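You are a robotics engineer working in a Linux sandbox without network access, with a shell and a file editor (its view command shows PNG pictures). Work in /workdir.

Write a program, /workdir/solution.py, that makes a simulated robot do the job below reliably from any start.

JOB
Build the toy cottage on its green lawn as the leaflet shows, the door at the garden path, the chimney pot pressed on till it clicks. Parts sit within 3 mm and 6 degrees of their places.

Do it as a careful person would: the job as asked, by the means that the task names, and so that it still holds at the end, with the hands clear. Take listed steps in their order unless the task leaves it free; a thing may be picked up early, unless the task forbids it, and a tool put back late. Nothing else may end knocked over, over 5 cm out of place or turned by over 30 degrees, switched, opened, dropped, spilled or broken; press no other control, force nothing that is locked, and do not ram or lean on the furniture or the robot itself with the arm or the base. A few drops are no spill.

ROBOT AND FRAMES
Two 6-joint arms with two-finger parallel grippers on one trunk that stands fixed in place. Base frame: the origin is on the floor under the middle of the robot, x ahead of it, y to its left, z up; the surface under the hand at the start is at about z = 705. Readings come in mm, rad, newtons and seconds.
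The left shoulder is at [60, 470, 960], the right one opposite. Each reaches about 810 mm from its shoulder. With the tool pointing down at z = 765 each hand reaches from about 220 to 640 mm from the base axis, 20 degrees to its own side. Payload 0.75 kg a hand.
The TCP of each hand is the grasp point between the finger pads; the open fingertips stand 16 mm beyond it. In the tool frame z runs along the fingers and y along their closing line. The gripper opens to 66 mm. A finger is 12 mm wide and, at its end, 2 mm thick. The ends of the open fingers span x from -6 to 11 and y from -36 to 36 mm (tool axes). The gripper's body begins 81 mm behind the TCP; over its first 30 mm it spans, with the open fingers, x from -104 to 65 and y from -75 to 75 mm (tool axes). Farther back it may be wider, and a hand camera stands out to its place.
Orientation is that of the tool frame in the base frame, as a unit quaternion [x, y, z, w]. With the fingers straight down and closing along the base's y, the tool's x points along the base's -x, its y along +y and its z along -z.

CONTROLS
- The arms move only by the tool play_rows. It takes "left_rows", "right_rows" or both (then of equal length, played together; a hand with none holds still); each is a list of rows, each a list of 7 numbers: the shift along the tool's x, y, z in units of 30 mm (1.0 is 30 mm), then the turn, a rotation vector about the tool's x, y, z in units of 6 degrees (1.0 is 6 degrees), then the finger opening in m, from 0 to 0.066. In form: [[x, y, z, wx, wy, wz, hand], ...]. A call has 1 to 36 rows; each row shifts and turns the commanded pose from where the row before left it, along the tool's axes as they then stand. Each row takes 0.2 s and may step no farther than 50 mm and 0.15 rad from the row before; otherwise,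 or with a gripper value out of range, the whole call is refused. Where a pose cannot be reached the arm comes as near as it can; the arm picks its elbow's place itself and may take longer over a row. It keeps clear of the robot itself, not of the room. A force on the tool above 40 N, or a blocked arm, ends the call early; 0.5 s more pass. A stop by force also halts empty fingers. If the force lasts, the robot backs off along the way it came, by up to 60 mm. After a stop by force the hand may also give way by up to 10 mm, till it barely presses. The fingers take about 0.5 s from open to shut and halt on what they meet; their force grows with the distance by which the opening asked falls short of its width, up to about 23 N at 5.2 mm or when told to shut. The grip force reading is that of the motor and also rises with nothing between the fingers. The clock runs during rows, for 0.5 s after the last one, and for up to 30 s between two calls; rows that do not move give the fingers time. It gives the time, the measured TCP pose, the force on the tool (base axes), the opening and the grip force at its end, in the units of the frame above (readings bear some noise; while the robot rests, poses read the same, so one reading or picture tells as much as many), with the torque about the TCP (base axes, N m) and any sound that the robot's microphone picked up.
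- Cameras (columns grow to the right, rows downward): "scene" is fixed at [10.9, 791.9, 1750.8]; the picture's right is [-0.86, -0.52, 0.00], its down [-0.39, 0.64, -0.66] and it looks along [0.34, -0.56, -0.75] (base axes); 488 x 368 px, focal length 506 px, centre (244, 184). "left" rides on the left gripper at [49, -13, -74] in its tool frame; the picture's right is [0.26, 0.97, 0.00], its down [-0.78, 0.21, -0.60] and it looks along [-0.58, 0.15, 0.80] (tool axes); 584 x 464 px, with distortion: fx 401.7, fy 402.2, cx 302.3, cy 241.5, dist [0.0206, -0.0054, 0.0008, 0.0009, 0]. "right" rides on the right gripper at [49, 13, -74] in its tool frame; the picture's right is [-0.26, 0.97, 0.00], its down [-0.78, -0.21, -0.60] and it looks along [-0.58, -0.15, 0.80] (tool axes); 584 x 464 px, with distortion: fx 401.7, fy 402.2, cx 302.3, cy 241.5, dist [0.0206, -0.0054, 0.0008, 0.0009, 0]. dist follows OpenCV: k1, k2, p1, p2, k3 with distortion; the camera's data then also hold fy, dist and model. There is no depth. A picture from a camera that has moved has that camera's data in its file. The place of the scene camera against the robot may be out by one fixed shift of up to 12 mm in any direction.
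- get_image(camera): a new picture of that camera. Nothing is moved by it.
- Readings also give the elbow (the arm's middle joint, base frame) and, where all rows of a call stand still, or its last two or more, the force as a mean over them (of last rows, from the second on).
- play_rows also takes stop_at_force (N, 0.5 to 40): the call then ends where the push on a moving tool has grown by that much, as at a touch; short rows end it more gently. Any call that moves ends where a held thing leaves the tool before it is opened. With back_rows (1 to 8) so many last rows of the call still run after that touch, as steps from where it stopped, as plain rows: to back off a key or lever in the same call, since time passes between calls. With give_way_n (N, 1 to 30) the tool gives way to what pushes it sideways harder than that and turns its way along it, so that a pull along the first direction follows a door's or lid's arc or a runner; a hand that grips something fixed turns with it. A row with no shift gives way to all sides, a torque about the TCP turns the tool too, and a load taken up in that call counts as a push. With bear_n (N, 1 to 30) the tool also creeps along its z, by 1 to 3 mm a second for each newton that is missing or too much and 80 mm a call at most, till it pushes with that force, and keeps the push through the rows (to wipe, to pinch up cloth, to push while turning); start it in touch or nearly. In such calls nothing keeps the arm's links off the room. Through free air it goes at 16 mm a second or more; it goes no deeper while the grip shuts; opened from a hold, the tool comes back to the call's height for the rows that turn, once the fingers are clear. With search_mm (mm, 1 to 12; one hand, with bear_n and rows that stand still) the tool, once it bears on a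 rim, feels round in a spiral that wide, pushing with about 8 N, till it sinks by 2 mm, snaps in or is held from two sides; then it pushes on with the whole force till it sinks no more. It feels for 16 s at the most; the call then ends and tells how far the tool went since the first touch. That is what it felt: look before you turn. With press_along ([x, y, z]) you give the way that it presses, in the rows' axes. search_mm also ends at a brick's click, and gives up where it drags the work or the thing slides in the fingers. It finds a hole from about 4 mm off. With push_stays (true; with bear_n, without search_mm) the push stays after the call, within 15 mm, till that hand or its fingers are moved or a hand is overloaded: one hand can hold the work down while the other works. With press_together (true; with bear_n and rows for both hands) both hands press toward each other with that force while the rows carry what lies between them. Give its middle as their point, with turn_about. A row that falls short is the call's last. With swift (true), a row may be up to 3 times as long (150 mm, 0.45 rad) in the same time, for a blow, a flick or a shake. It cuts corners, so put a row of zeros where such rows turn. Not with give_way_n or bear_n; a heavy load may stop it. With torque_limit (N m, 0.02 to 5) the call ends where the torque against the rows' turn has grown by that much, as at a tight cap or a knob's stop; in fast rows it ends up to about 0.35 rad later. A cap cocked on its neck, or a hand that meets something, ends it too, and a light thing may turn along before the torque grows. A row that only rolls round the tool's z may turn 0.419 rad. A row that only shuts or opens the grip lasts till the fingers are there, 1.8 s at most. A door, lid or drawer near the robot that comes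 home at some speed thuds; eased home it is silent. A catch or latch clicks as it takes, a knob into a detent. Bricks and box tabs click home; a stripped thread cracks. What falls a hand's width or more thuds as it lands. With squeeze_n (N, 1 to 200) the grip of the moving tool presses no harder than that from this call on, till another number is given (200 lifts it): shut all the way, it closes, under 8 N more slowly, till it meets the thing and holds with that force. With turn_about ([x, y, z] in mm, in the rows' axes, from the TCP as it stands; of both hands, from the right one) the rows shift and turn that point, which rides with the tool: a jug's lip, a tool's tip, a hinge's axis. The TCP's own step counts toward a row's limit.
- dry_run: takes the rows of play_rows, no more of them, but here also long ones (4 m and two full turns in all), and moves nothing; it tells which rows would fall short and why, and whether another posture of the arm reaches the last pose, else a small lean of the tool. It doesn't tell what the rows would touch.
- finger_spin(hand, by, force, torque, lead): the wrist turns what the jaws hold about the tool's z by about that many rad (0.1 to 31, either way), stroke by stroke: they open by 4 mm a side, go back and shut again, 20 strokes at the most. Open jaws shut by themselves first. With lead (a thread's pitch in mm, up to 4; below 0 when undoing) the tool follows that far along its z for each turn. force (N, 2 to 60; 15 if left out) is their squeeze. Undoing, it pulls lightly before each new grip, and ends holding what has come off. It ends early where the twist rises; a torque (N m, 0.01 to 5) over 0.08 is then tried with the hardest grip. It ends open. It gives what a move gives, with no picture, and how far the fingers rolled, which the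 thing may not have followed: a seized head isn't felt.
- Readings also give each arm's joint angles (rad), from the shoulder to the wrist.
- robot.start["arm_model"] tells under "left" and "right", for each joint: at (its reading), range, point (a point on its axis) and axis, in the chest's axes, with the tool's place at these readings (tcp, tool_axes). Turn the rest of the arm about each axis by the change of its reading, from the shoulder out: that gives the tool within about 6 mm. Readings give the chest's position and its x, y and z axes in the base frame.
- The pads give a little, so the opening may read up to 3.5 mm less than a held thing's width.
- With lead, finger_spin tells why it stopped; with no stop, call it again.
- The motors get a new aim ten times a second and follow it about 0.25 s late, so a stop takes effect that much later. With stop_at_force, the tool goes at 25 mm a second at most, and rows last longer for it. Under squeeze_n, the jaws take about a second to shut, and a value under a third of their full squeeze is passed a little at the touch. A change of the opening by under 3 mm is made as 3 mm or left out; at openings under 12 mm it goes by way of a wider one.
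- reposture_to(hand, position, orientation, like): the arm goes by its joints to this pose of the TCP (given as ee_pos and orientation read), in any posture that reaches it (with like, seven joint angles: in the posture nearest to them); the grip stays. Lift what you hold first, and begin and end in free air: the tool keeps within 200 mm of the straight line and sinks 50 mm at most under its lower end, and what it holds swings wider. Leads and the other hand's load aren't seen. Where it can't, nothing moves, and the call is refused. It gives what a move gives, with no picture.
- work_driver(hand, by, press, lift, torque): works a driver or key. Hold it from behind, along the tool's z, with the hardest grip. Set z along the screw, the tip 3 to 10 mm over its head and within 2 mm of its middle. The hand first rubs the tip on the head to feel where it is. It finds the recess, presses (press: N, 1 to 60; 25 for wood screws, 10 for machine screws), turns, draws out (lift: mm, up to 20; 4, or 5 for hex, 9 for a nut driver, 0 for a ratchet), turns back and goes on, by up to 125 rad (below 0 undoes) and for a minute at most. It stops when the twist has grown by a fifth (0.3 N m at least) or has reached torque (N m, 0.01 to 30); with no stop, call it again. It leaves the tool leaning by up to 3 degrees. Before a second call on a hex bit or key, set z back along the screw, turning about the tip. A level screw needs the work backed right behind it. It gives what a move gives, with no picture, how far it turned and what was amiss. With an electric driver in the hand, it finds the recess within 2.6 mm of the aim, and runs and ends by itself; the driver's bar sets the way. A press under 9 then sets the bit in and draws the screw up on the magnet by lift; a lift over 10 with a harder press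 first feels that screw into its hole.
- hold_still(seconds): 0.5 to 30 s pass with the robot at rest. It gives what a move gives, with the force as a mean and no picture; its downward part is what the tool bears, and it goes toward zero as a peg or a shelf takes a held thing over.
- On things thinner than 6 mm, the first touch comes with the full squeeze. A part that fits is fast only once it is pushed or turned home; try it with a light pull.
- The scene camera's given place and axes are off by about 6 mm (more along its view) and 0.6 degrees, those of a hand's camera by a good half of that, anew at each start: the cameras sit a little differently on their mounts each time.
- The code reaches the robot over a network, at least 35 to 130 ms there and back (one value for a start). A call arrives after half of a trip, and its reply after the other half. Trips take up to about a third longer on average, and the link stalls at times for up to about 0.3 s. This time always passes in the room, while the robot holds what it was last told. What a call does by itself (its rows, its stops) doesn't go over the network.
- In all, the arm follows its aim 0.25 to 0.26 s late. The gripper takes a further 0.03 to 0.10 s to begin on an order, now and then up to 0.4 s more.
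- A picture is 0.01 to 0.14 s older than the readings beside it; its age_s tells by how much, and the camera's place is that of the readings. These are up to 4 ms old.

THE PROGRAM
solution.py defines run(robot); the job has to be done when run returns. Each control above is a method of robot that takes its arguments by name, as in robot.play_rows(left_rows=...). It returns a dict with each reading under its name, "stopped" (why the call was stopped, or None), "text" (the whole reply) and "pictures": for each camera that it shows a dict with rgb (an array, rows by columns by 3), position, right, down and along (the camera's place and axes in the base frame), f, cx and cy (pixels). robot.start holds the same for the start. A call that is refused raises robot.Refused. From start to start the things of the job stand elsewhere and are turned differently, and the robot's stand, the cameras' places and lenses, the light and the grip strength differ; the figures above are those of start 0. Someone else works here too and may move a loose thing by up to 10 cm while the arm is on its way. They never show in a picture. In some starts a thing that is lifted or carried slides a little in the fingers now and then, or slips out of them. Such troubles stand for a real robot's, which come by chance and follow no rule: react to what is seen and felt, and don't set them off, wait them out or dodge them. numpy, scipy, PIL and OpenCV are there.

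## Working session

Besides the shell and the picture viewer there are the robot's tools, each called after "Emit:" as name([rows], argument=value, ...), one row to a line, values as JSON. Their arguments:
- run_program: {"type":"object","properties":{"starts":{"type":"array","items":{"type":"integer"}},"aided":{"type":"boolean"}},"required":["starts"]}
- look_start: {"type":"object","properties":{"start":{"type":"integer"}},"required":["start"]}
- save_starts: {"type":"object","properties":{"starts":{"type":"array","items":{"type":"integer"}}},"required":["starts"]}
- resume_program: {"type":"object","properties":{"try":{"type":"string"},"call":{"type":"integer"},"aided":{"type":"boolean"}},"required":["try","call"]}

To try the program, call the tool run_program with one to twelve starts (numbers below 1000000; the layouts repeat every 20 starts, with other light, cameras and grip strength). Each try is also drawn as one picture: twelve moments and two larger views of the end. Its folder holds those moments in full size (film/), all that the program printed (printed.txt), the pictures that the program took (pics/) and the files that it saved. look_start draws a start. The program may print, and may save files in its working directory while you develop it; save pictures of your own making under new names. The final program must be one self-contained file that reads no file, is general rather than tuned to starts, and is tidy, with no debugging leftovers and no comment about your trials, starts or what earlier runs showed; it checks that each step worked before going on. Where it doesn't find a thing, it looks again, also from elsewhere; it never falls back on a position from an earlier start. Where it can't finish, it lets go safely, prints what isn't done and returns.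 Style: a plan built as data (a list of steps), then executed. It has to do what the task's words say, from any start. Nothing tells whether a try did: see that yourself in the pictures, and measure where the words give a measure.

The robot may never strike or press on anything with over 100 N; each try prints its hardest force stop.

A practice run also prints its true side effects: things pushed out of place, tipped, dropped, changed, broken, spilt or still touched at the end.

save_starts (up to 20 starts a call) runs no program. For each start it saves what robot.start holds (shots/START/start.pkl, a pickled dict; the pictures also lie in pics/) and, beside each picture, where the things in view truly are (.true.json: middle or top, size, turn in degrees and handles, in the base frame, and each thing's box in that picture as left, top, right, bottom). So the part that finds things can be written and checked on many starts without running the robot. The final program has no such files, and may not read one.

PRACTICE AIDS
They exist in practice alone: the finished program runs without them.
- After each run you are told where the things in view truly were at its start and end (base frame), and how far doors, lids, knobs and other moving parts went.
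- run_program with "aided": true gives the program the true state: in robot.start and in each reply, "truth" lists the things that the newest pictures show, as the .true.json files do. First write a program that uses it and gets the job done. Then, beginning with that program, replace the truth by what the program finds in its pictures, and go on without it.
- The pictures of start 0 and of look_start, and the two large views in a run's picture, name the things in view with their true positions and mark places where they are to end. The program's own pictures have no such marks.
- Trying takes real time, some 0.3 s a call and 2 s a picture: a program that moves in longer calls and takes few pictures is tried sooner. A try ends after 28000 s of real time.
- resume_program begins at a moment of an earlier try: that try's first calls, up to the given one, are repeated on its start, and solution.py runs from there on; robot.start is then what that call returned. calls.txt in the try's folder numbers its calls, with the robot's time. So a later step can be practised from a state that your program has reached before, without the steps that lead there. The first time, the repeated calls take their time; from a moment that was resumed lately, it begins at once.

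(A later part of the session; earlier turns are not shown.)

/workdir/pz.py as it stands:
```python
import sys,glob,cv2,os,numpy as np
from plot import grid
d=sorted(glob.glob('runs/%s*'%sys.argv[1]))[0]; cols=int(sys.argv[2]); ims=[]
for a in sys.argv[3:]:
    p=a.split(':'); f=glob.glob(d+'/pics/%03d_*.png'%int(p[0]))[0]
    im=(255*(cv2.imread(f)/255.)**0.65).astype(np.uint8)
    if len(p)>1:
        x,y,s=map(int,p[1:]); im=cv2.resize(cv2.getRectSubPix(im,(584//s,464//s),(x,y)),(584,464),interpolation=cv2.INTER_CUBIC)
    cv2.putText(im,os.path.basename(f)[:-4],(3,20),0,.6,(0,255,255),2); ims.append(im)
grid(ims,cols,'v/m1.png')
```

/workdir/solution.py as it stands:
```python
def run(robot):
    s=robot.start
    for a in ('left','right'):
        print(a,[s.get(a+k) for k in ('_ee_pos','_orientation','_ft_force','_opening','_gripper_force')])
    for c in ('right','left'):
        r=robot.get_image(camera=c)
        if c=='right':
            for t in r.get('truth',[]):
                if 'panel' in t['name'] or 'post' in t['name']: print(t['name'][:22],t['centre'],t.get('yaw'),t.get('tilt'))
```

Emit:
resume_program(try="048_start6009", call=382, aided=true)

```text
start 6009: the program ran to its end; ended at 411 s after 2 calls; force stops 0; side effects: cottage side is still touched; picture: runs/053_start6009/film.png
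truly, at the start (base frame, mm): cottage lawn middle [520.0, -3.0, 716.0], turned -77.0 degrees; grooved corner post middle [417.0, 200.0, 760.0], turned -86.0 degrees; grooved corner post middle [469.0, 203.0, 760.0], turned -86.0 degrees; grooved corner post middle [521.0, 207.0, 760.0], turned -86.0 degrees; grooved corner post middle [573.0, 210.0, 760.0], turned -86.0 degrees; cottage blue window panel middle [513.0, 347.0, 748.0], turned -86.0 degrees; cottage short side panel middle [405.0, 340.0, 748.0], turned -86.0 degrees; cottage short side panel middle [566.0, 350.0, 748.0], turned -86.0 degrees; cottage yellow door panel middle [459.0, 343.0, 748.0], turned -86.0 degrees; cottage roof middle [438.0, -252.0, 752.0], turned 12.0 degrees; chimney pot middle [436.0, -489.0, 715.0], turned -118.0 degrees; wooden play tray middle [489.0, 300.0, 716.0], turned -86.0 degrees; wooden play tray middle [473.0, -297.0, 712.0], turned -87.0 degrees; blue stacking ring middle [685.0, -220.0, 714.0], turned -90.0 degrees; left birch drawer middle [481.0, -6.0, 591.0], slid to 0.0 (shut 0.0, open 304.0); leaflet middle [805.0, 140.0, 838.0], turned -95.0 degrees
truly, at the end (base frame, mm): cottage lawn middle [520.0, -3.0, 716.0], turned -77.0 degrees; grooved corner post middle [572.0, -49.0, 761.0], turned 103.0 degrees; grooved corner post middle [493.0, -66.0, 761.0], turned -77.0 degrees; grooved corner post middle [471.0, 41.0, 761.0], turned -77.0 degrees; grooved corner post middle [548.0, 58.0, 761.0], turned -77.0 degrees; cottage blue window panel middle [561.0, 4.0, 766.0], turned -77.0 degrees; cottage short side panel middle [532.0, -57.0, 765.0], turned 12.0 degrees; cottage short side panel middle [512.0, 45.0, 847.0], turned -167.0 degrees; cottage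 yellow door panel middle [459.0, 343.0, 748.0], turned -86.0 degrees; cottage roof middle [438.0, -252.0, 752.0], turned 12.0 degrees; wooden play tray middle [473.0, -297.0, 712.0], turned -87.0 degrees; left birch drawer middle [481.0, -6.0, 591.0], slid to 0.0 (shut 0.0, open 304.0); wooden play tray middle [489.0, 299.0, 716.0], turned -86.0 degrees; green stacking ring middle [765.0, -165.0, 714.0], turned -90.0 degrees; leaflet middle [805.0, 140.0, 838.0], turned -95.0 degrees; red cube block middle [730.0, -290.0, 721.0], turned -90.0 degrees
truly, parts that move: left birch drawer slides from 0 (shut) to 304 (open) mm: 0 at the start, 0 to 0 on the way, 0 at the end; middle birch drawer slides from 0 (shut) to 304 (open) mm: 0 at the start, 0 to 0 on the way, 0 at the end; top grey drawer slides from 0 (shut) to 296 (open) mm: 0 at the start, 0 to 0 on the way, 0 at the end
left [[507.9, 50.2, 880.4], [0.965, 0.148, 0.215, -0.007], [-12.8, 12.6, 19.5], 4.0, 33.0]
right [[521.5, -86.7, 863.7], [0.759, -0.581, -0.262, -0.134], [-3.4, -2.7, 0.9], 65.9, 0.0]
grooved corner post [572.0, -49.0, 761.0] 103.0 2
grooved corner post [493.0, -66.0, 761.0] -77.0 1
grooved corner post [471.0, 41.0, 761.0] -77.0 4
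grooved corner post [548.0, 58.0, 761.0] -77.0 3
cottage blue window pa [561.0, 4.0, 766.0] -77.0 2
cottage short side pan [532.0, -57.0, 765.0] 12.0 1
cottage short side pan [512.0, 45.0, 847.0] -167.0 2
cottage yellow door pa [459.0, 343.0, 748.0] -86.0 0
```

Emit:
resume_program(try="048_start6004", call=280, aided=true)

```text
start 6004: the program ran to its end; ended at 300 s after 2 calls; force stops 0; side effects: cottage side is still touched; picture: runs/054_start6004/film.png
truly, at the start (base frame, mm): cottage lawn middle [346.0, -18.0, 716.0], turned 109.0 degrees; grooved corner post middle [297.0, 200.0, 760.0], turned -95.0 degrees; grooved corner post middle [349.0, 196.0, 760.0], turned -95.0 degrees; grooved corner post middle [401.0, 192.0, 760.0], turned -95.0 degrees; grooved corner post middle [452.0, 188.0, 760.0], turned -95.0 degrees; cottage blue window panel middle [413.0, 331.0, 748.0], turned -95.0 degrees; cottage short side panel middle [305.0, 340.0, 748.0], turned -95.0 degrees; cottage short side panel middle [467.0, 327.0, 748.0], turned -95.0 degrees; cottage yellow door panel middle [359.0, 336.0, 748.0], turned -95.0 degrees; cottage roof middle [415.0, -283.0, 752.0], turned -79.0 degrees; chimney pot middle [298.0, -302.0, 720.0], turned -56.0 degrees; wooden play tray middle [382.0, 289.0, 716.0], turned -95.0 degrees; leaflet middle [693.0, 143.0, 838.0], turned -86.0 degrees; teal fish ball middle [778.0, 534.0, 756.0], turned -90.0 degrees; top grey drawer middle [374.0, 436.0, 567.0], slid to 0.0 (shut 0.0, open 296.0)
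truly, at the end (base frame, mm): cottage lawn middle [346.0, -18.0, 716.0], turned 109.0 degrees; grooved corner post middle [326.0, -83.0, 761.0], turned 20.0 degrees; grooved corner post middle [402.0, -57.0, 761.0], turned 19.0 degrees; grooved corner post middle [290.0, 21.0, 760.0], turned -160.0 degrees; grooved corner post middle [365.0, 47.0, 760.0], turned -71.0 degrees; cottage blue window panel middle [308.0, -31.0, 765.0], turned -71.0 degrees; cottage short side panel middle [364.0, -69.0, 795.0], turned 19.0 degrees; cottage yellow door panel middle [359.0, 336.0, 748.0], turned -95.0 degrees; cottage roof middle [415.0, -283.0, 752.0], turned -79.0 degrees; chimney pot middle [298.0, -302.0, 720.0], turned -56.0 degrees; left birch drawer middle [381.0, -6.0, 591.0], slid to 0.0 (shut 0.0, open 304.0); wooden play tray middle [382.0, 289.0, 716.0], turned -95.0 degrees; wooden play tray middle [394.0, -307.0, 712.0], turned -93.0 degrees; blue stacking ring middle [585.0, -220.0, 714.0], turned -90.0 degrees; green stacking ring middle [665.0, -165.0, 714.0], turned -90.0 degrees; red cube block middle [630.0, -290.0, 721.0], turned -90.0 degrees
truly, parts that move: top grey drawer slides from 0 (shut) to 296 (open) mm: 0 at the start, 0 to 0 on the way, 0 at the end; left birch drawer slides from 0 (shut) to 304 (open) mm: 0 at the start, 0 to 0 on the way, 0 at the end
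left [[331.9, 63.0, 878.2], [0.341, 0.827, -0.441, 0.067], [-2.9, 2.3, 1.9], 65.6, 0.0]
right [[364.1, -63.9, 835.0], [-0.172, 0.963, 0.035, 0.207], [0.7, 4.1, 5.2], 3.8, 25.7]
grooved corner post [326.0, -83.0, 761.0] 20.0 0
grooved corner post [402.0, -57.0, 761.0] 19.0 0
grooved corner post [290.0, 21.0, 760.0] -160.0 0
grooved corner post [365.0, 47.0, 760.0] -71.0 0
cottage blue window pa [308.0, -31.0, 765.0] -71.0 0
cottage short side pan [364.0, -69.0, 795.0] 19.0 0
cottage yellow door pa [359.0, 336.0, 748.0] -95.0 0
```

```bash
cd /workdir && ls runs/053_start6009/pics runs/052_start6004/pics | head -30; cp runs/053_start6009/pics/001_right.png runs/048_start6009/pics/901_right.png; cp runs/053_start6009/pics/002_left.png runs/048_start6009/pics/902_left.png; python3 pz.py 048_start6009 3 411:320:240:2 426:320:240:2 901:320:240:2 410:310:120:2 425:310:120:2 902:310:120:2; rm runs/048_start6009/pics/90*
```

```text
runs/052_start6004/pics:
317_right.json
317_right.png
318_left.json
318_left.png

runs/053_start6009/pics:
425_right.json
425_right.png
426_left.json
426_left.pngcp: cannot stat 'runs/053_start6009/pics/001_right.png': No such file or directory
cp: cannot stat 'runs/053_start6009/pics/002_left.png': No such file or directory
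Traceback (most recent call last):
  File "/workdir/pz.py", line 5, in <module>
    p=a.split(':'); f=glob.glob(d+'/pics/%03d_*.png'%int(p[0]))[0]
                      ~~~~~~~~~~~~~~~~~~~~~~~~~~~~~~~~~~~~~~~~~^^^
IndexError: list index out of range
rm: cannot remove 'runs/048_start6009/pics/90*': No such file or directory
```

View /workdir/v/m1.png

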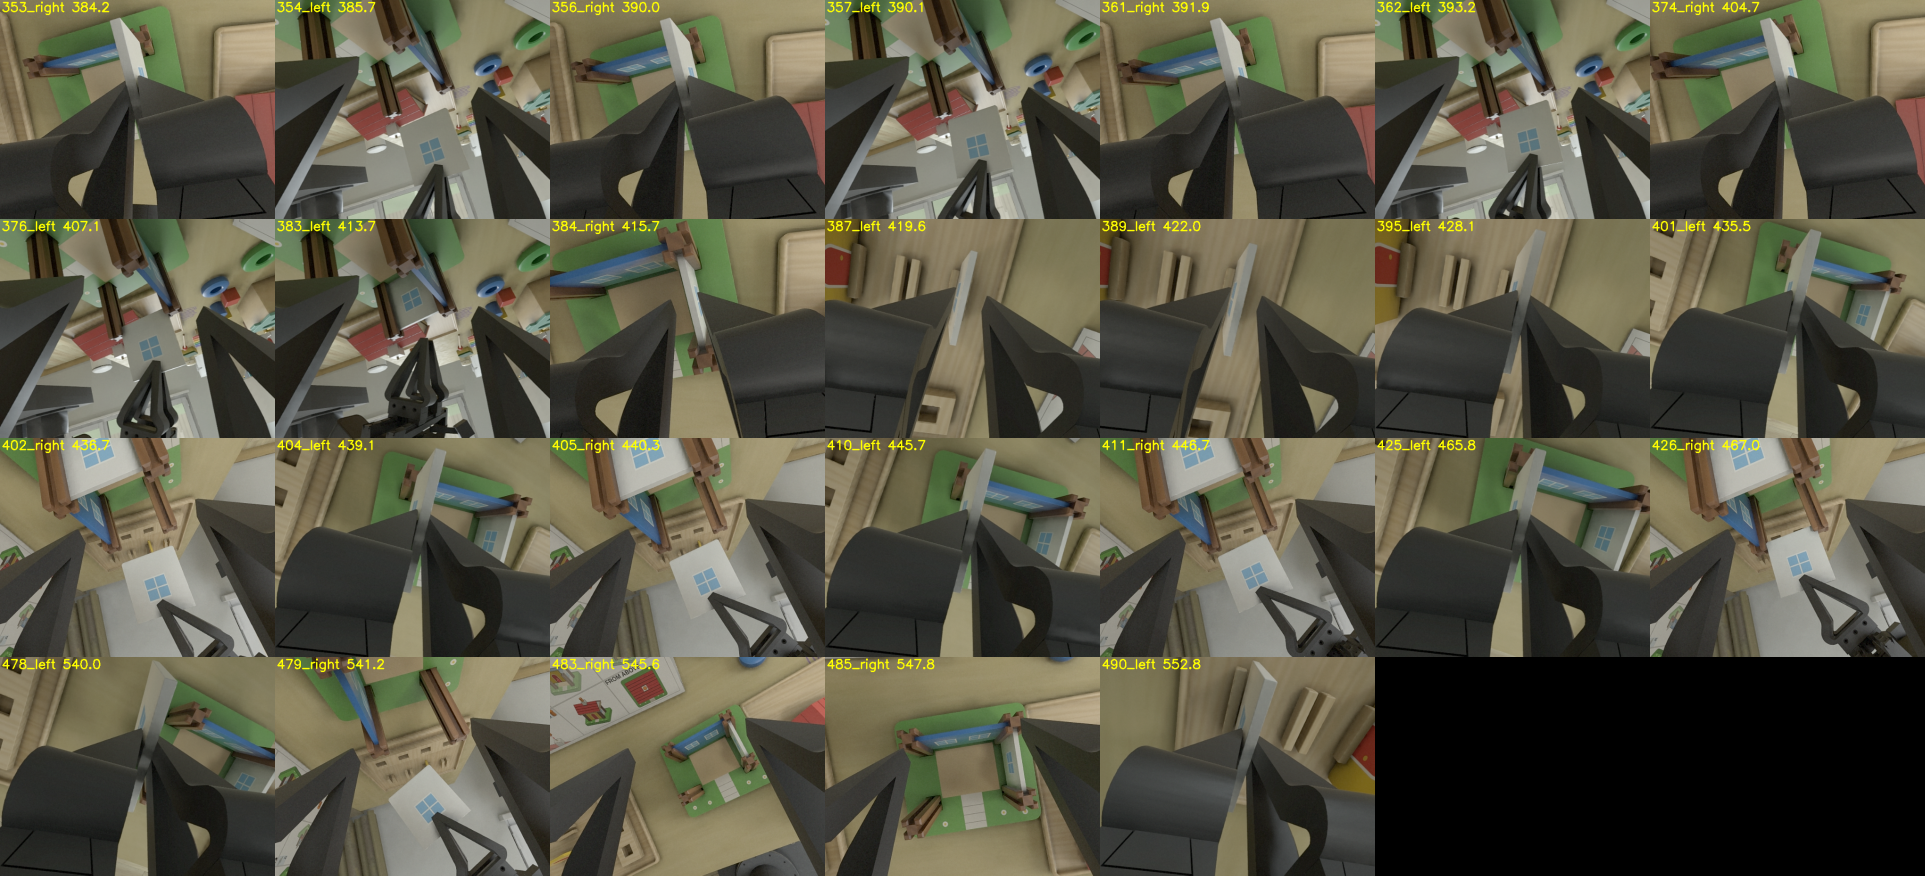

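```bash
cd /workdir && ./build.sh && wc -l solution.py src/* && cat build.sh && cat src/h_job.py
```

```text
  2045 solution.py
   201 src/a_geometry.py
   114 src/b_colour.py
   212 src/c_world.py
    83 src/c_z_search.py
    74 src/d_shapes.py
   215 src/e_arm.py
   285 src/f_rig.py
   100 src/g_parts.py
   114 src/g_z_planner.py
   623 src/h_job.py
    49 src/i_plan.py
  4115 total
#!/bin/bash
# usage: build.sh [experiment.py]  -> solution.py
cd /workdir; cat src/*.py > lib.py
if [ -n "$1" ]; then cat lib.py dev.py tracing.py aid.py $1 | grep -v '^from plot' > solution.py
else grep -v '^ *note(\|self\.debug' lib.py > solution.py; fi


# ---------------------------------------------------------------- finding things

class Lost(Trouble):
    """A thing is not where it was believed to be."""

    WORDS = "is not where it was"

    def __init__(self, thing):
        super().__init__(f"the {thing.name} {self.WORDS}")
        self.thing = thing


class PoorHold(Lost):
    """A part has slipped in or from the fingers, or can't get to its seat the way that it is held."""

    WORDS = "is not held as it has to be"


class Scout:
    """Knows the things of the job, and finds and checks them with the hands' cameras."""

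    def __init__(self, rig):
        self.rig, self.world = rig, rig.world
        world = rig.world
        self.lawn = Thing(world, "lawn", lawn_shape(), "green", [(shift(z=22), 1)], 0.3)
        self.rack = Thing(world, "rack", rack_shape(), "yellow", [(np.eye(4), 1)], 0.3)
        self.posts = [make_post(world) for _ in POST_SLOTS]
        self.panels = [make_panel(world, length, colour)
                       for length, colour in ((69, "white"), (99, "yellow"), (99, "blue"), (69, "white"))]
        self.roof, self.pot = make_roof(world), make_pot(world)
        self.parts = [*self.posts, *self.panels, self.roof, self.pot]
        for post, slot in zip(self.posts, POST_SLOTS):
            post.put(self.rack, slot, spreads(0.6, 0.2, 0.4, 1.5))
        for panel, slot in zip(self.panels, PANEL_SLOTS):
            panel.put(self.rack, slot, spreads(0.8, 0.2, 1.5, 0.7))
        self.views = {arm: world.match(arm.picture, arm.camera, arm.fingers) for arm in rig.arms}

    def look(self, *arms, without=()):
        """Matches the things in a new picture of each arm's camera. What doesn't fit is left out."""
        things = [thing for thing in (self.lawn, *self.parts) if thing.known() and thing not in without]
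        self.views = {}
        for arm in arms:
            picture, before = self.rig.shoot(arm), self.world.snapshot()
            self.views[arm] = matches = self.world.match(picture, arm.camera, things + arm.fingers, without)
            fitting = [body for body, match in matches.items() if match.count < 8 or match.share > 0.35]
            if len(fitting) < len(matches):
                self.world.restore(before)
                matches.update(self.world.match(picture, arm.camera, fitting, without) if fitting else {})

    def confirm(self, thing, play=None, about=np.eye(4)):
        """Whether, by the last look, the thing may be at its place or else is seen within this play of it."""
        family = thing.family()
        match = overall(self.views.values(), family)
        if match.share < 0.65 and play is not None:
            before = self.world.snapshot()
            for arms in itertools.permutations(self.views):
                thing.loosen(play, about)
                wider = overall([self.world.match(arm.picture, arm.camera, family) for arm in arms], family)
                if wider.share > 0.55 and np.prod(wider) > 1.3 * np.prod(match) + 4:
                    note('moved', thing.name, match, wider)
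                    return True
                self.world.restore(before)
        return match.count < (8 if thing in self.parts else 25) or match.share > 0.35

    def consider(self, part, placed, play):
        """Puts a held part at about this other pose, if that suits the last look better."""
        before, here = self.world.snapshot(), overall(self.views.values(), [part])
        part.local = inverse(part.parent.placed()) @ placed
        part.loosen(play, inverse(part.local))
        there = overall([self.world.match(arm.picture, arm.camera, [part]) for arm in self.views], [part])
        note('PREFER', '%.2f/%d' % here, '%.2f/%d' % there, '%.1f' % (merit(there) - merit(here)))
        if merit(there) <= merit(here):
            self.world.restore(before)

    def allow_for_pushes(self):
        """Work on the cottage shifts the lawn a little, and its parts within their play."""
        self.lawn.loosen(spreads(0.4, 0.0, 0.0, 0.2))
        for part in self.lawn.family()[1:]:
            part.loosen(spreads(0.2, 0.1, 0.4, 0.3))

    def overlook(self, point, distances):
        """Brings a free hand's camera over the point, as near as it may, and gives that arm."""
        rig, options = self.rig, []
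        for arm in [arm for arm in rig.arms if not arm.held]:
            for (rank, distance), lean, roll in itertools.product(enumerate(distances), (0, 15, 30), range(0, 360, 20)):
                away = point - arm.chain.shoulder
                axes = about_z(np.arctan2(away[1], away[0])) @ about_y(np.pi - lean * DEG) @ about_z(roll * DEG)
                tool = pose(point - distance * axes[:, 2], axes) @ inverse(arm.camera.local)
                effort = rank + lean / 30 + np.linalg.norm(away) / 200
                options += [(cost + effort + 0.1 * np.abs(posture - arm.angles).sum(), arm, posture)
                            for posture, cost in arm.postures(tool)]
        free = (option for option in sorted(options, key=lambda option: option[0])
                if Space(rig, option[1], [rig.other(option[1])], [66]).clearance(option[2]) > 19)
        for _, arm, posture in itertools.islice(free, 3):
            with suppress(NoWay):
                rig.go(arm, [posture], 66)
                return arm
        raise NoWay("no hand gets a view")

    def close_up(self, thing):
        return self.overlook(thing.middle(), 125 + 1.3 * thing.shape.radius + np.array([0, 45, 100, 170]))

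    def spot(self, thing, arm):
        """Searches a new picture for the thing, and puts it where it fits best. Tells whether it has."""
        rig, world, family = self.rig, self.world, thing.family()
        self.look(arm, without=family)
        search, figure = Search(world, arm.picture, arm.camera, family), thing.figure()
        finds = [find for rest, turns in thing.rests
                 for find in search.places(figure, thing.colour, shift(z=TABLE) @ rest, turns,
                                           lambda seed: seed[0] < rig.back)]
        finds = sorted([find for find in finds if find.score > 0.18], key=lambda find: -find.score)
        before, best, tried = world.snapshot(), (1.5, None), []
        for find in [find for find in finds if find.score > 0.65 * finds[0].score]:
            for placed in [find.placed] + thing.look_alikes(find.placed):
                if any(gap(placed, old)[0] < 5 and gap(placed, old)[1] < 0.3 for old in tried):
                    continue
                tried.append(placed)
                thing.put(None, placed, np.zeros(6))
                about = thing.upright()
                thing.loosen(spreads(40, thing.unsure, thing.unsure / 2, 30), about)
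                thing.tie(arm.camera, about, placed @ about, spreads(2 + 0.02 * figure.radius, 100, 50, 5))
                match = overall([world.match(arm.picture, arm.camera, family + arm.fingers)], family)
                note('   spot',thing.name,'%.2f'%find.score,np.round(thing.middle()),np.round(thing.placed()[:3,2],2),int(yaw_of(thing.placed())/DEG),'%.2f/%d'%match)
                afloat = (thing.middle() - apply(placed, thing.shape.middle))[2] / max(thing.unsure, 3)
                best = max(best, (merit(match) - afloat ** 2 / 2, world.snapshot()), key=lambda option: option[0])
                world.restore(before)
        world.restore(best[1] or before)
        return best[1] is not None

    def find(self, thing, hint, within=np.inf):
        """Looks for the thing from high up, first around the hint, and then from close by."""
        hint, before = np.r_[hint[:2], TABLE], (thing.parent, thing.local)
        lookouts = [point for point in box((300, 450), range(-480, 481, 160), (TABLE,))
                    if np.linalg.norm(point - hint) < within]
        for point in [hint] + sorted(lookouts, key=lambda point: np.linalg.norm(point - hint)):
            with suppress(Trouble):
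                if not self.spot(thing, self.overlook(point, (420, 470))):
                    continue
                arm = self.close_up(thing)
                if not self.spot(thing, arm):
                    self.look(arm)
                    if not self.confirm(thing):
                        raise Lost(thing)
                if thing is self.rack:
                    self.rig.back = thing.middle()[0] + 150
                return
            thing.put(*before, spreads(2, 1, 1, 2))
        raise Trouble(f"the {thing.name} is nowhere to be seen")

    def find_again(self, thing):
        """Finds a thing that has moved, either with what it stands on or by itself."""
        hint = thing.middle()
        if thing.parent:
            with suppress(Trouble):
                self.find(thing.root(), thing.root().middle(), 200)
                self.look(*self.views)
                if self.confirm(thing, spreads(3, 2, 3, 6), thing.upright()):
                    return
        self.find(thing, hint)

    def missing(self):
        """The parts of the cottage that neither the last look nor a closer one shows where they were put."""
        def doubtful(part):
            match = overall(self.views.values(), [part])
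            return match.count > 20 and match.share < 0.15

        for part in list(filter(doubtful, self.lawn.family()[1:])):
            note('doubtful', part.name)
            self.look(self.close_up(part))
            if doubtful(part):
                yield part

    def inspect(self):
        """Looks over the finished cottage, and makes sure that all that shows of it is in its place."""
        self.look(self.overlook(self.roof.middle(), (260, 320, 380)))
        for part in self.missing():
            raise Lost(part)


# ---------------------------------------------------------------- the work

class Builder:
    """Takes parts and puts them in their seats, looking before and after each move."""

    ATTEMPTS = 7
    SLIDE = np.array([1.5, 0.05, 2.0, 0.1 * DEG, 2.5 * DEG, 0.1 * DEG])

    def __init__(self, scout):
        self.scout, self.rig, self.world = scout, scout.rig, scout.world
        self.orders = {}

    def approach(self, part, hold, backed, opening):
        """Brings a hand to the part. The function gives the tool's pose at a distance before its goal."""
        rig, arm = self.rig, hold.arm
        rig.go(arm, hold.postures, opening)
        for distance, loose in ((25, spreads(1.2, 2.0, 1.0, 1.0)), (0, spreads(0.7, 0.8, 0.8, 0.8))):
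            self.scout.look(arm)
            if not self.scout.confirm(part, spreads(4, 2, 3, 6), part.upright()):
                raise Lost(part)
            target = backed(part.placed() @ hold.tool, distance)
            rig.glide(arm, target)
            rig.hone(arm, target, np.eye(4), loose, 3)

    def close_on(self, part, hold, backed):
        """Shuts the fingers on the part."""
        arm = hold.arm
        self.approach(part, hold, backed, part.width + 12)
        self.rig.grip(arm, 0)
        note('gripped', arm.opening, tw(to_twist(inverse(part.placed() @ hold.tool) @ arm.placed())))
        if not part.fills(arm.opening):
            raise Lost(part)
        part.put(arm, inverse(hold.tool), np.array([1, 0.3, 1, 0.5 * DEG, 1.5 * DEG, 0.5 * DEG]), hold.tool)
        arm.held = part

    def check_hold(self, arm, *watchers):
        """Sees how the part lies in the fingers now."""
        part = arm.held
        part.loosen(self.SLIDE, inverse(part.local))
        self.scout.look(arm, *watchers)
        self.scout.confirm(part, 5 * self.SLIDE, inverse(part.local))
        if not part.fills(arm.opening):
            raise PoorHold(part)

    def watch(self, arm):
        """Looks at the held part and the cottage with both cameras."""
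        self.check_hold(arm, self.rig.other(arm))
        if not self.scout.confirm(self.scout.lawn, spreads(3, 0.1, 0.05, 2)):
            raise Lost(self.scout.lawn)

    def let_go(self, arm, backed):
        """Opens the fingers and draws them back."""
        part, arm.held = arm.held, None
        self.rig.grip(arm, part.width + 10)
        self.rig.glide(arm, backed(arm.placed(), 45))

    def fetch(self, part, seat):
        """Gets the part into a hand that can put it in the seat, and gives that delivery."""
        rig = self.rig
        if part.parent not in rig.arms:
            hold = Planner(rig, part, seat()).pickup()
            note('pickup', hold.arm.name, '%.1f' % hold.cost, tw(to_twist(hold.tool)))
            self.close_on(part, hold, above)
            part.origin = part.placed() if part.origin is None else part.origin
            rig.glide(hold.arm, above(hold.arm.placed(), LIFT))
            self.back_off(hold.arm)
            self.check_hold(hold.arm)
        for _ in range(3):
            arm, planner = part.parent, Planner(rig, part, seat())
            put = planner.delivery(arm)
            relay = planner.relay([Hold(0.0, arm, inverse(part.local), None)], 3.0, put.cost if put else np.inf)
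            if put and not relay:
                return put
            if not relay:
                break
            note('relay', '%.1f' % relay.cost, tw(to_twist(relay.taker.tool)))
            rig.park(relay.taker.arm)
            rig.go(arm, [relay.meeting])
            self.check_hold(arm)
            self.close_on(part, relay.taker, behind)
            self.let_go(arm, behind)
            self.back_off(arm)
            self.check_hold(part.parent)
        raise PoorHold(part)

    def post_watch(self, put, base, seat):
        """Sets the free hand where it sees best how the other one brings the part to the seat."""
        rig, arm, watcher, part = self.rig, put.arm, self.rig.other(put.arm), put.arm.held
        space, focus = Space(rig, watcher, openings=[66]), above(seat, part.entry)
        for posture in put.postures:
            space.mind(posture)
        ready = arm.chain.nearest(above(focus, 5) @ inverse(part.local), put.postures[1])
        with arm.imagined(ready):
            known = self.world.insight(arm.picture, arm.camera, [part, base], focus)
        for distances in ((185, 250), (320, 400)):
            with arm.imagined(ready):
                posture = rig.vantage(space, [part, base], focus, known, distances)
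            note('vantage', posture)
            if posture is not None:
                with suppress(NoWay):
                    rig.travel(watcher, posture)
                    rig.grip(watcher, 66)
                    return

    def align(self, arm, target, about, loose):
< truncated lines 306-327 >
...      height = (arm.placed() @ frame - target)[2, 3]
            if height < within:
                return
            if count % 4 < 3:
                rig.nudge(arm, pose(2 * around(count)) @ target, frame, loose)
            else:
                rig.hone(arm, above(target, height + 2.5), frame, loose, 4)
                rig.creep(arm, above(target, height + 1.5), target, frame, loose)
            note('feel', tw(to_twist(inverse(target) @ arm.held.placed() @ about)), arm.force)
        if (arm.placed() @ frame - target)[2, 3] > within:
            raise Trouble(f"the {arm.held.name} is caught")

    def ease(self, arm, stages, about, loose):
        """Leads a frame on the held part through these poses, and makes sure that nothing holds it up."""
        for first, last in zip(stages, stages[1:]):
            self.rig.creep(arm, first, last, arm.held.local @ about, loose)
            note('ease', tw(to_twist(inverse(last) @ arm.held.placed() @ about)), arm.force)
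            self.settle(arm, last, about, loose, 3.0)

    def lower(self, arm, target):
        """Lowers the held part along its guides."""
        for _ in range(2):
            self.rig.glide(arm, target, arm.held.local, 6.0)
            note('lower', tw(to_twist(inverse(target) @ arm.held.placed())), arm.force)
            if (arm.held.placed() - target)[2, 3] < 5.0:
                return
        self.settle(arm, target, np.eye(4), spreads(0.5, 1.2, 0.7, 0.5), 5.0)

    def miss(self, arm, seat):
        return to_twist(inverse(seat()) @ arm.held.placed())

    def check_entry(self, arm, seat, height, aside):
        """Makes sure that the held part has gone in: it is no higher over the seat and no farther aside than this."""
        self.scout.allow_for_pushes()
        self.watch(arm)
        miss = self.miss(arm, seat)
        note('entered', tw(miss))
        if miss[2] > height or np.linalg.norm(miss[:2]) > aside:
            raise Trouble(f"the {arm.held.name} has not gone in")

    def plant(self, arm, seat):
        """Lowers a post into its socket in a soft grip, which lets the socket's bevel lead it.

        A post that stands on the rim slides up in that grip unfelt, so the pictures have to rule that out.
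        """
        post, entry = arm.held, arm.held.entry
        self.align(arm, lambda: above(seat(), entry + 3), np.eye(4), spreads(0.6, 1.5, 0.6, 0.7))
        self.rig.grip(arm, 0, 2.5)
        self.ease(arm, [above(seat(), entry + 2), above(seat(), entry - 7)], np.eye(4), spreads(0.4, 1.2, 0.7, 0.7))
        self.check_entry(arm, seat, entry - 3.5, 6)
        self.lower(arm, above(seat(), -1))
        self.watch(arm)
        self.scout.consider(post, above(post.placed(), entry - self.miss(arm, seat)[2]), 1.5 * self.SLIDE)
        note('PLANTED', tw(self.miss(arm, seat)))
        if self.miss(arm, seat)[2] > entry / 2:
            raise Trouble("the post stands on the rim of its socket")

    def slide_in(self, arm, seat):
        """Leads a panel into the grooves, one lower corner before the other, and down."""
        panel = arm.held
        half = panel.shape.high[0]

        def gate():
            tops = apply(inverse(seat()), self.post_tops())
            one, other = (tops[np.linalg.norm(tops[:, :2] - (way * half, 0), axis=1).argmin()] for way in (1, -1))
            return seat() @ shift(*(one + other) / 2) @ spin(z=(one - other)[1] / (one - other)[0])

        def corner(way, inward, height, rise):
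            return gate() @ shift(way * (half - inward), 0, height) @ spin(y=way * rise / (2 * half))

        way = max((1, -1), key=lambda way: arm.chain.stretch(
            corner(way, 2, 3, 7) @ shift(-way * half) @ inverse(panel.local)))
        about, loose = shift(way * half), np.array([0.8, 0.4, 1.2, 0.8 * DEG, 0.7 * DEG, 0.4 * DEG])
        self.align(arm, lambda: corner(way, 2, 3, 7), about, 1.3 * loose)
        stages = ((2, 2, 7), (2, -4.5, 7), (-1, -4.5, 7), (-1, -6, 1.5), (0, -10, 0))
        self.ease(arm, [corner(way, *stage) for stage in stages], about, loose)
        self.check_entry(arm, seat, panel.entry - 6, 5)
        for height in (55, 30, 10, -1):
            self.lower(arm, above(seat(), height))

    def post_tops(self):
        return np.array([apply(post.placed(), (0, 0, POST_HEIGHT)) for post in self.scout.posts])

    def sink(self, arm, seat):
        """Lowers the roof straight onto the posts, however they lean."""
        entry = arm.held.entry

        def over(height):
            tops = apply(inverse(seat()), self.post_tops())[:, :2]
            holes = np.sign(tops) * SOCKET
            yaw = (holes[:, 0] * tops[:, 1] - holes[:, 1] * tops[:, 0]).sum() / (holes ** 2).sum()
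            return seat() @ shift(*tops.mean(0), height) @ spin(z=yaw)

        self.align(arm, lambda: over(entry + 3.5), np.eye(4), spreads(0.6, 1.5, 0.6, 0.5))
        self.ease(arm, [over(entry + 2.5), over(entry - 4), seat()], np.eye(4), spreads(0.4, 1.2, 0.6, 0.4))
        self.check_entry(arm, seat, entry - 4.7, 4)

    def cap(self, arm, seat):
        """Sets the pot on the chimney's peg, feeling round for it, and pushes it on as far as the fingers hold it."""
        rig, pot = self.rig, arm.held
        loose = spreads(0.3, 1.0, 1.2, 8)
        self.align(arm, lambda: above(seat(), pot.entry + 2.5), np.eye(4), 1.3 * loose)
        rig.heard = ""
        self.ease(arm, [above(seat(), pot.entry + 1.5), above(seat(), pot.entry - 5.5)], np.eye(4), loose)
        self.check_entry(arm, seat, pot.entry - 2, 3)
        self.ease(arm, [above(seat(), pot.entry - 5.5), seat()], np.eye(4), loose)
        self.press(arm, 3)
        self.centre(arm)

    def centre(self, arm):
        """Leads the roof, which the pressing shifts within its play, by the pot back over the middle of the lawn."""
        pot, lawn = arm.held, self.scout.lawn.placed()
        on_lawn = inverse(lawn) @ pot.placed()
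        arm.drift[:] = 0
        self.rig.hone(arm, lawn @ shift(*-on_lawn[:2, 3]) @ on_lawn, pot.local, spreads(0.5, 1.0, 1.2, 8), 5)

    def press(self, arm, give):
        """Pushes down ever harder, at last with a slight sway, till the pot clicks or the tool has sunk this far."""
        rig, eased, height, push = self.rig, arm.aim, arm.placed()[2, 3], 0.0
        for k in range(24):
            if "snap" in rig.heard or arm.placed()[2, 3] < height - give:
                break
            push += 3 * (arm.force[2] < 27)
            rig.bear(arm, eased, 4 * (arm.force[2] > 20) * around(k) - push * UP)
            note('bear', '%.1f' % (arm.placed()[2, 3] - height), arm.force, rig.heard)
        rig.play(arm, [eased], 1)

    def press_home(self):
        """Presses the pot on with the fingertips, one on each side of its axis, unless it has clicked already."""
        rig, pot = self.rig, self.scout.pot
        touches = [grasp((0, 0, pot.shape.high[2] + 2), 0, tilt, 0, edge=np.sign(tilt)) for tilt in range(-48, 49, 12)]
        for _ in range(4):
            if "snap" in rig.heard:
                return
            with suppress(Trouble):
                planner = Planner(rig, pot, pot.placed())
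                hold = cheapest(planner.roomy(hold) for arm in rig.arms for touch in touches
                                for hold in planner.deliveries(arm, touch))
                if hold:
                    note('touch', hold.arm.name, tw(to_twist(hold.tool)))
                    self.approach(pot, hold, above, 7)
                    self.press(hold.arm, 6)
            for arm in rig.arms:
                self.withdraw(arm)
        if "snap" not in rig.heard:
            raise Trouble("the pot has not clicked")

    def attempt(self, part, base, local, insert):
        """Takes the part from wherever it is, puts it in its seat, which lies so on the base, and checks it."""
        rig, scout = self.rig, self.scout
        put = self.fetch(part, lambda: base.placed() @ local)
        arm, watcher = put.arm, rig.other(put.arm)
        local = local @ put.tool @ part.local
        note('put', arm.name, '%.1f' % put.cost, tw(to_twist(put.tool)))

        def seat():
            return base.placed() @ local

        rig.go(arm, put.postures)
        self.post_watch(put, base, seat())
        self.watch(arm)
        insert(arm, seat)
        part.put(base, local, spreads(0.6, 2.0, 0.7, 1.2))
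        self.let_go(arm, above)
        scout.allow_for_pushes()
        scout.look(watcher, arm)
        if not self.seated(part, local):
            part.loosen(spreads(1, 2, 1.5, 1.5))
            scout.look(scout.close_up(part))
            if not self.seated(part, local):
                raise Lost(part)
        part.tie(base, np.eye(4), seat(), spreads(0.5, 0.2, 0.8, 1.5))

    def seated(self, part, local):
        """Whether the last look shows the part in its seat."""
        seen = self.scout.confirm(part, spreads(3, 8, 4, 4))
        miss = to_twist(inverse(local) @ part.local)
        note('SEATED', part.name, seen, tw(miss), tw(part.doubt(part.parent)))
        return seen and np.linalg.norm(np.r_[miss[:2], max(miss[2], 0)]) < 2.4 and np.linalg.norm(miss[3:5]) < 4 * DEG

    def withdraw(self, arm):
        """Gets a hand clear after trouble: it lifts what it holds, or else opens and backs away."""
        rig, part = self.rig, arm.held
        if arm.aim is None:
            rig.relax(arm)
        if part:
            rig.grip(arm, 0)
            if arm.opening < 1.0:
                arm.held = None
                part.put(None, NOWHERE @ part.placed(), np.zeros(6))
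            else:
                part.loosen(2 * self.SLIDE, inverse(part.local))
        elif arm.asked == 0:
            rig.grip(arm, min(arm.opening + 12, 66))
        self.back_off(arm)

    def back_off(self, arm):
        """Draws the hand straight up or back till it and its load are in free air."""
        rig, space = self.rig, Space(self.rig, arm)
        for _ in range(5):
            if space.clearance(arm.true_angles()) > 10:
                break
            ways = [backed(arm.placed(), 30) for backed in ((above,) if arm.held else (above, behind))]
            rig.glide(arm, max(ways, key=lambda tool: space.clearance(arm.chain.nearest(tool, arm.true_angles()))))

    def fit(self, part, base, seats, insert):
        """Puts the part in the farthest free seat. After trouble it finds what has moved, and tries again."""
        free = [seat for seat in seats if all(gap(seat, other.local)[0] > 10 for other in base.family()[1:])]
        local = max(free, key=lambda seat: np.linalg.norm((base.placed() @ seat)[:3, 3] - part.middle()))
        self.orders[part], trouble = (base, seats, insert), None
        for _ in range(self.ATTEMPTS):
            try:
                if trouble:
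                    self.recover(part, trouble)
                self.attempt(part, base, local, insert)
                break
            except Trouble as new:
                print(f"{part.name}: {new}")
                note('TROUBLE', new)
                trouble = new
        else:
            raise trouble
        for other in self.scout.missing():
            self.scout.find(other, other.middle())
            self.fit(other, *self.orders[other])

    def recover(self, part, trouble):
        """Gets the hands clear, sets down what is poorly held, and finds what is lost.

        A post that lies is tried by either end in turn.
        """
        for arm in sorted(self.rig.arms, key=lambda arm: arm.held is not None):
            self.withdraw(arm)
            if arm.held and isinstance(trouble, PoorHold):
                self.put_aside(arm)
        if isinstance(trouble, NoWay):
            self.park_both()
        self.scout.allow_for_pushes()
        if isinstance(trouble, Lost) and trouble.thing.root() not in self.rig.arms:
            if part.parent in self.rig.arms:
                self.rig.park(part.parent)
            self.scout.find_again(trouble.thing)
        if not part.known():
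            self.scout.find(part, part.middle())
        elif part in self.scout.posts and part.parent is None and lying(part.placed()):
            part.put(None, part.end_for_end(part.placed()), spreads(1.5, 1.5, 2, 2))

    def carry_off(self, arm):
        """Carries the held part over a free spot, and gives its pose there. All but posts go back where they lay."""
        rig, part = self.rig, arm.held
        still = Space(rig, arm).still
        spots = box(rig.back - np.arange(60, 250, 30), range(-450, 451, 30), (TABLE,))
        spots = sorted(spots, key=lambda spot: np.linalg.norm(spot - part.middle()))
        places = (pose(spot, about_z(yaw * DEG)) for spot in spots for yaw in range(0, 360, 60))
        free = (placed for placed in places
                if all(shape.distance(part.shape, back @ placed, 16) > 15 for shape, back, _ in still))
        for placed in itertools.chain([] if part in self.scout.posts else [part.origin], free):
            put = Planner(rig, part, above(placed, 3)).delivery(arm)
            if put:
                with suppress(NoWay):
                    rig.go(arm, put.postures)
                    return placed @ put.tool @ part.local
        raise Trouble(f"there is no place to set the {part.name} down")

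    def put_aside(self, arm):
        """Sets the held part down and lets it go."""
        placed = self.carry_off(arm)
        try:
            self.rig.glide(arm, above(placed, 22), arm.held.local)
            self.scout.look(arm)
            self.rig.hone(arm, above(placed, 14), arm.held.local, spreads(0.5, 2.0, 0.7, 0.7))
            self.lower(arm, above(placed, -1))
        except Trouble:
            self.rig.relax(arm)
        arm.held.hang_on(None)
        self.let_go(arm, above)

    def stand_down(self):
        """Leaves both hands empty and clear of the work."""
        for arm in self.rig.arms:
            with suppress(Trouble):
                self.withdraw(arm)
                if arm.held:
                    self.put_aside(arm)
        self.park_both()

    def park_both(self):
        """Takes both hands to their sides. Each gets a second turn, in case the other one was in its way."""
        for arm in 2 * self.rig.arms:
            with suppress(Trouble):
                self.rig.park(arm)


def overall(views, bodies):
    """How well these bodies fit in these pictures, all taken together."""
    matches = [view[body] for view in views for body in bodies if body in view]
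    count = sum(match.count for match in matches)
    return Match(sum(map(np.prod, matches)) / max(count, 1e-6), count)


def merit(match):
    """By how many the points of an outline that fit exceed half of them."""
    return match.count * (match.share - 0.5)


def around(count):
    """Level directions, one for each count, that soon cover the whole circle."""
    return about_z(2.4 * count)[:, 0]


def above(frame, height):
    return shift(z=height) @ frame


def behind(tool, distance):
    return tool @ shift(z=-distance)
```

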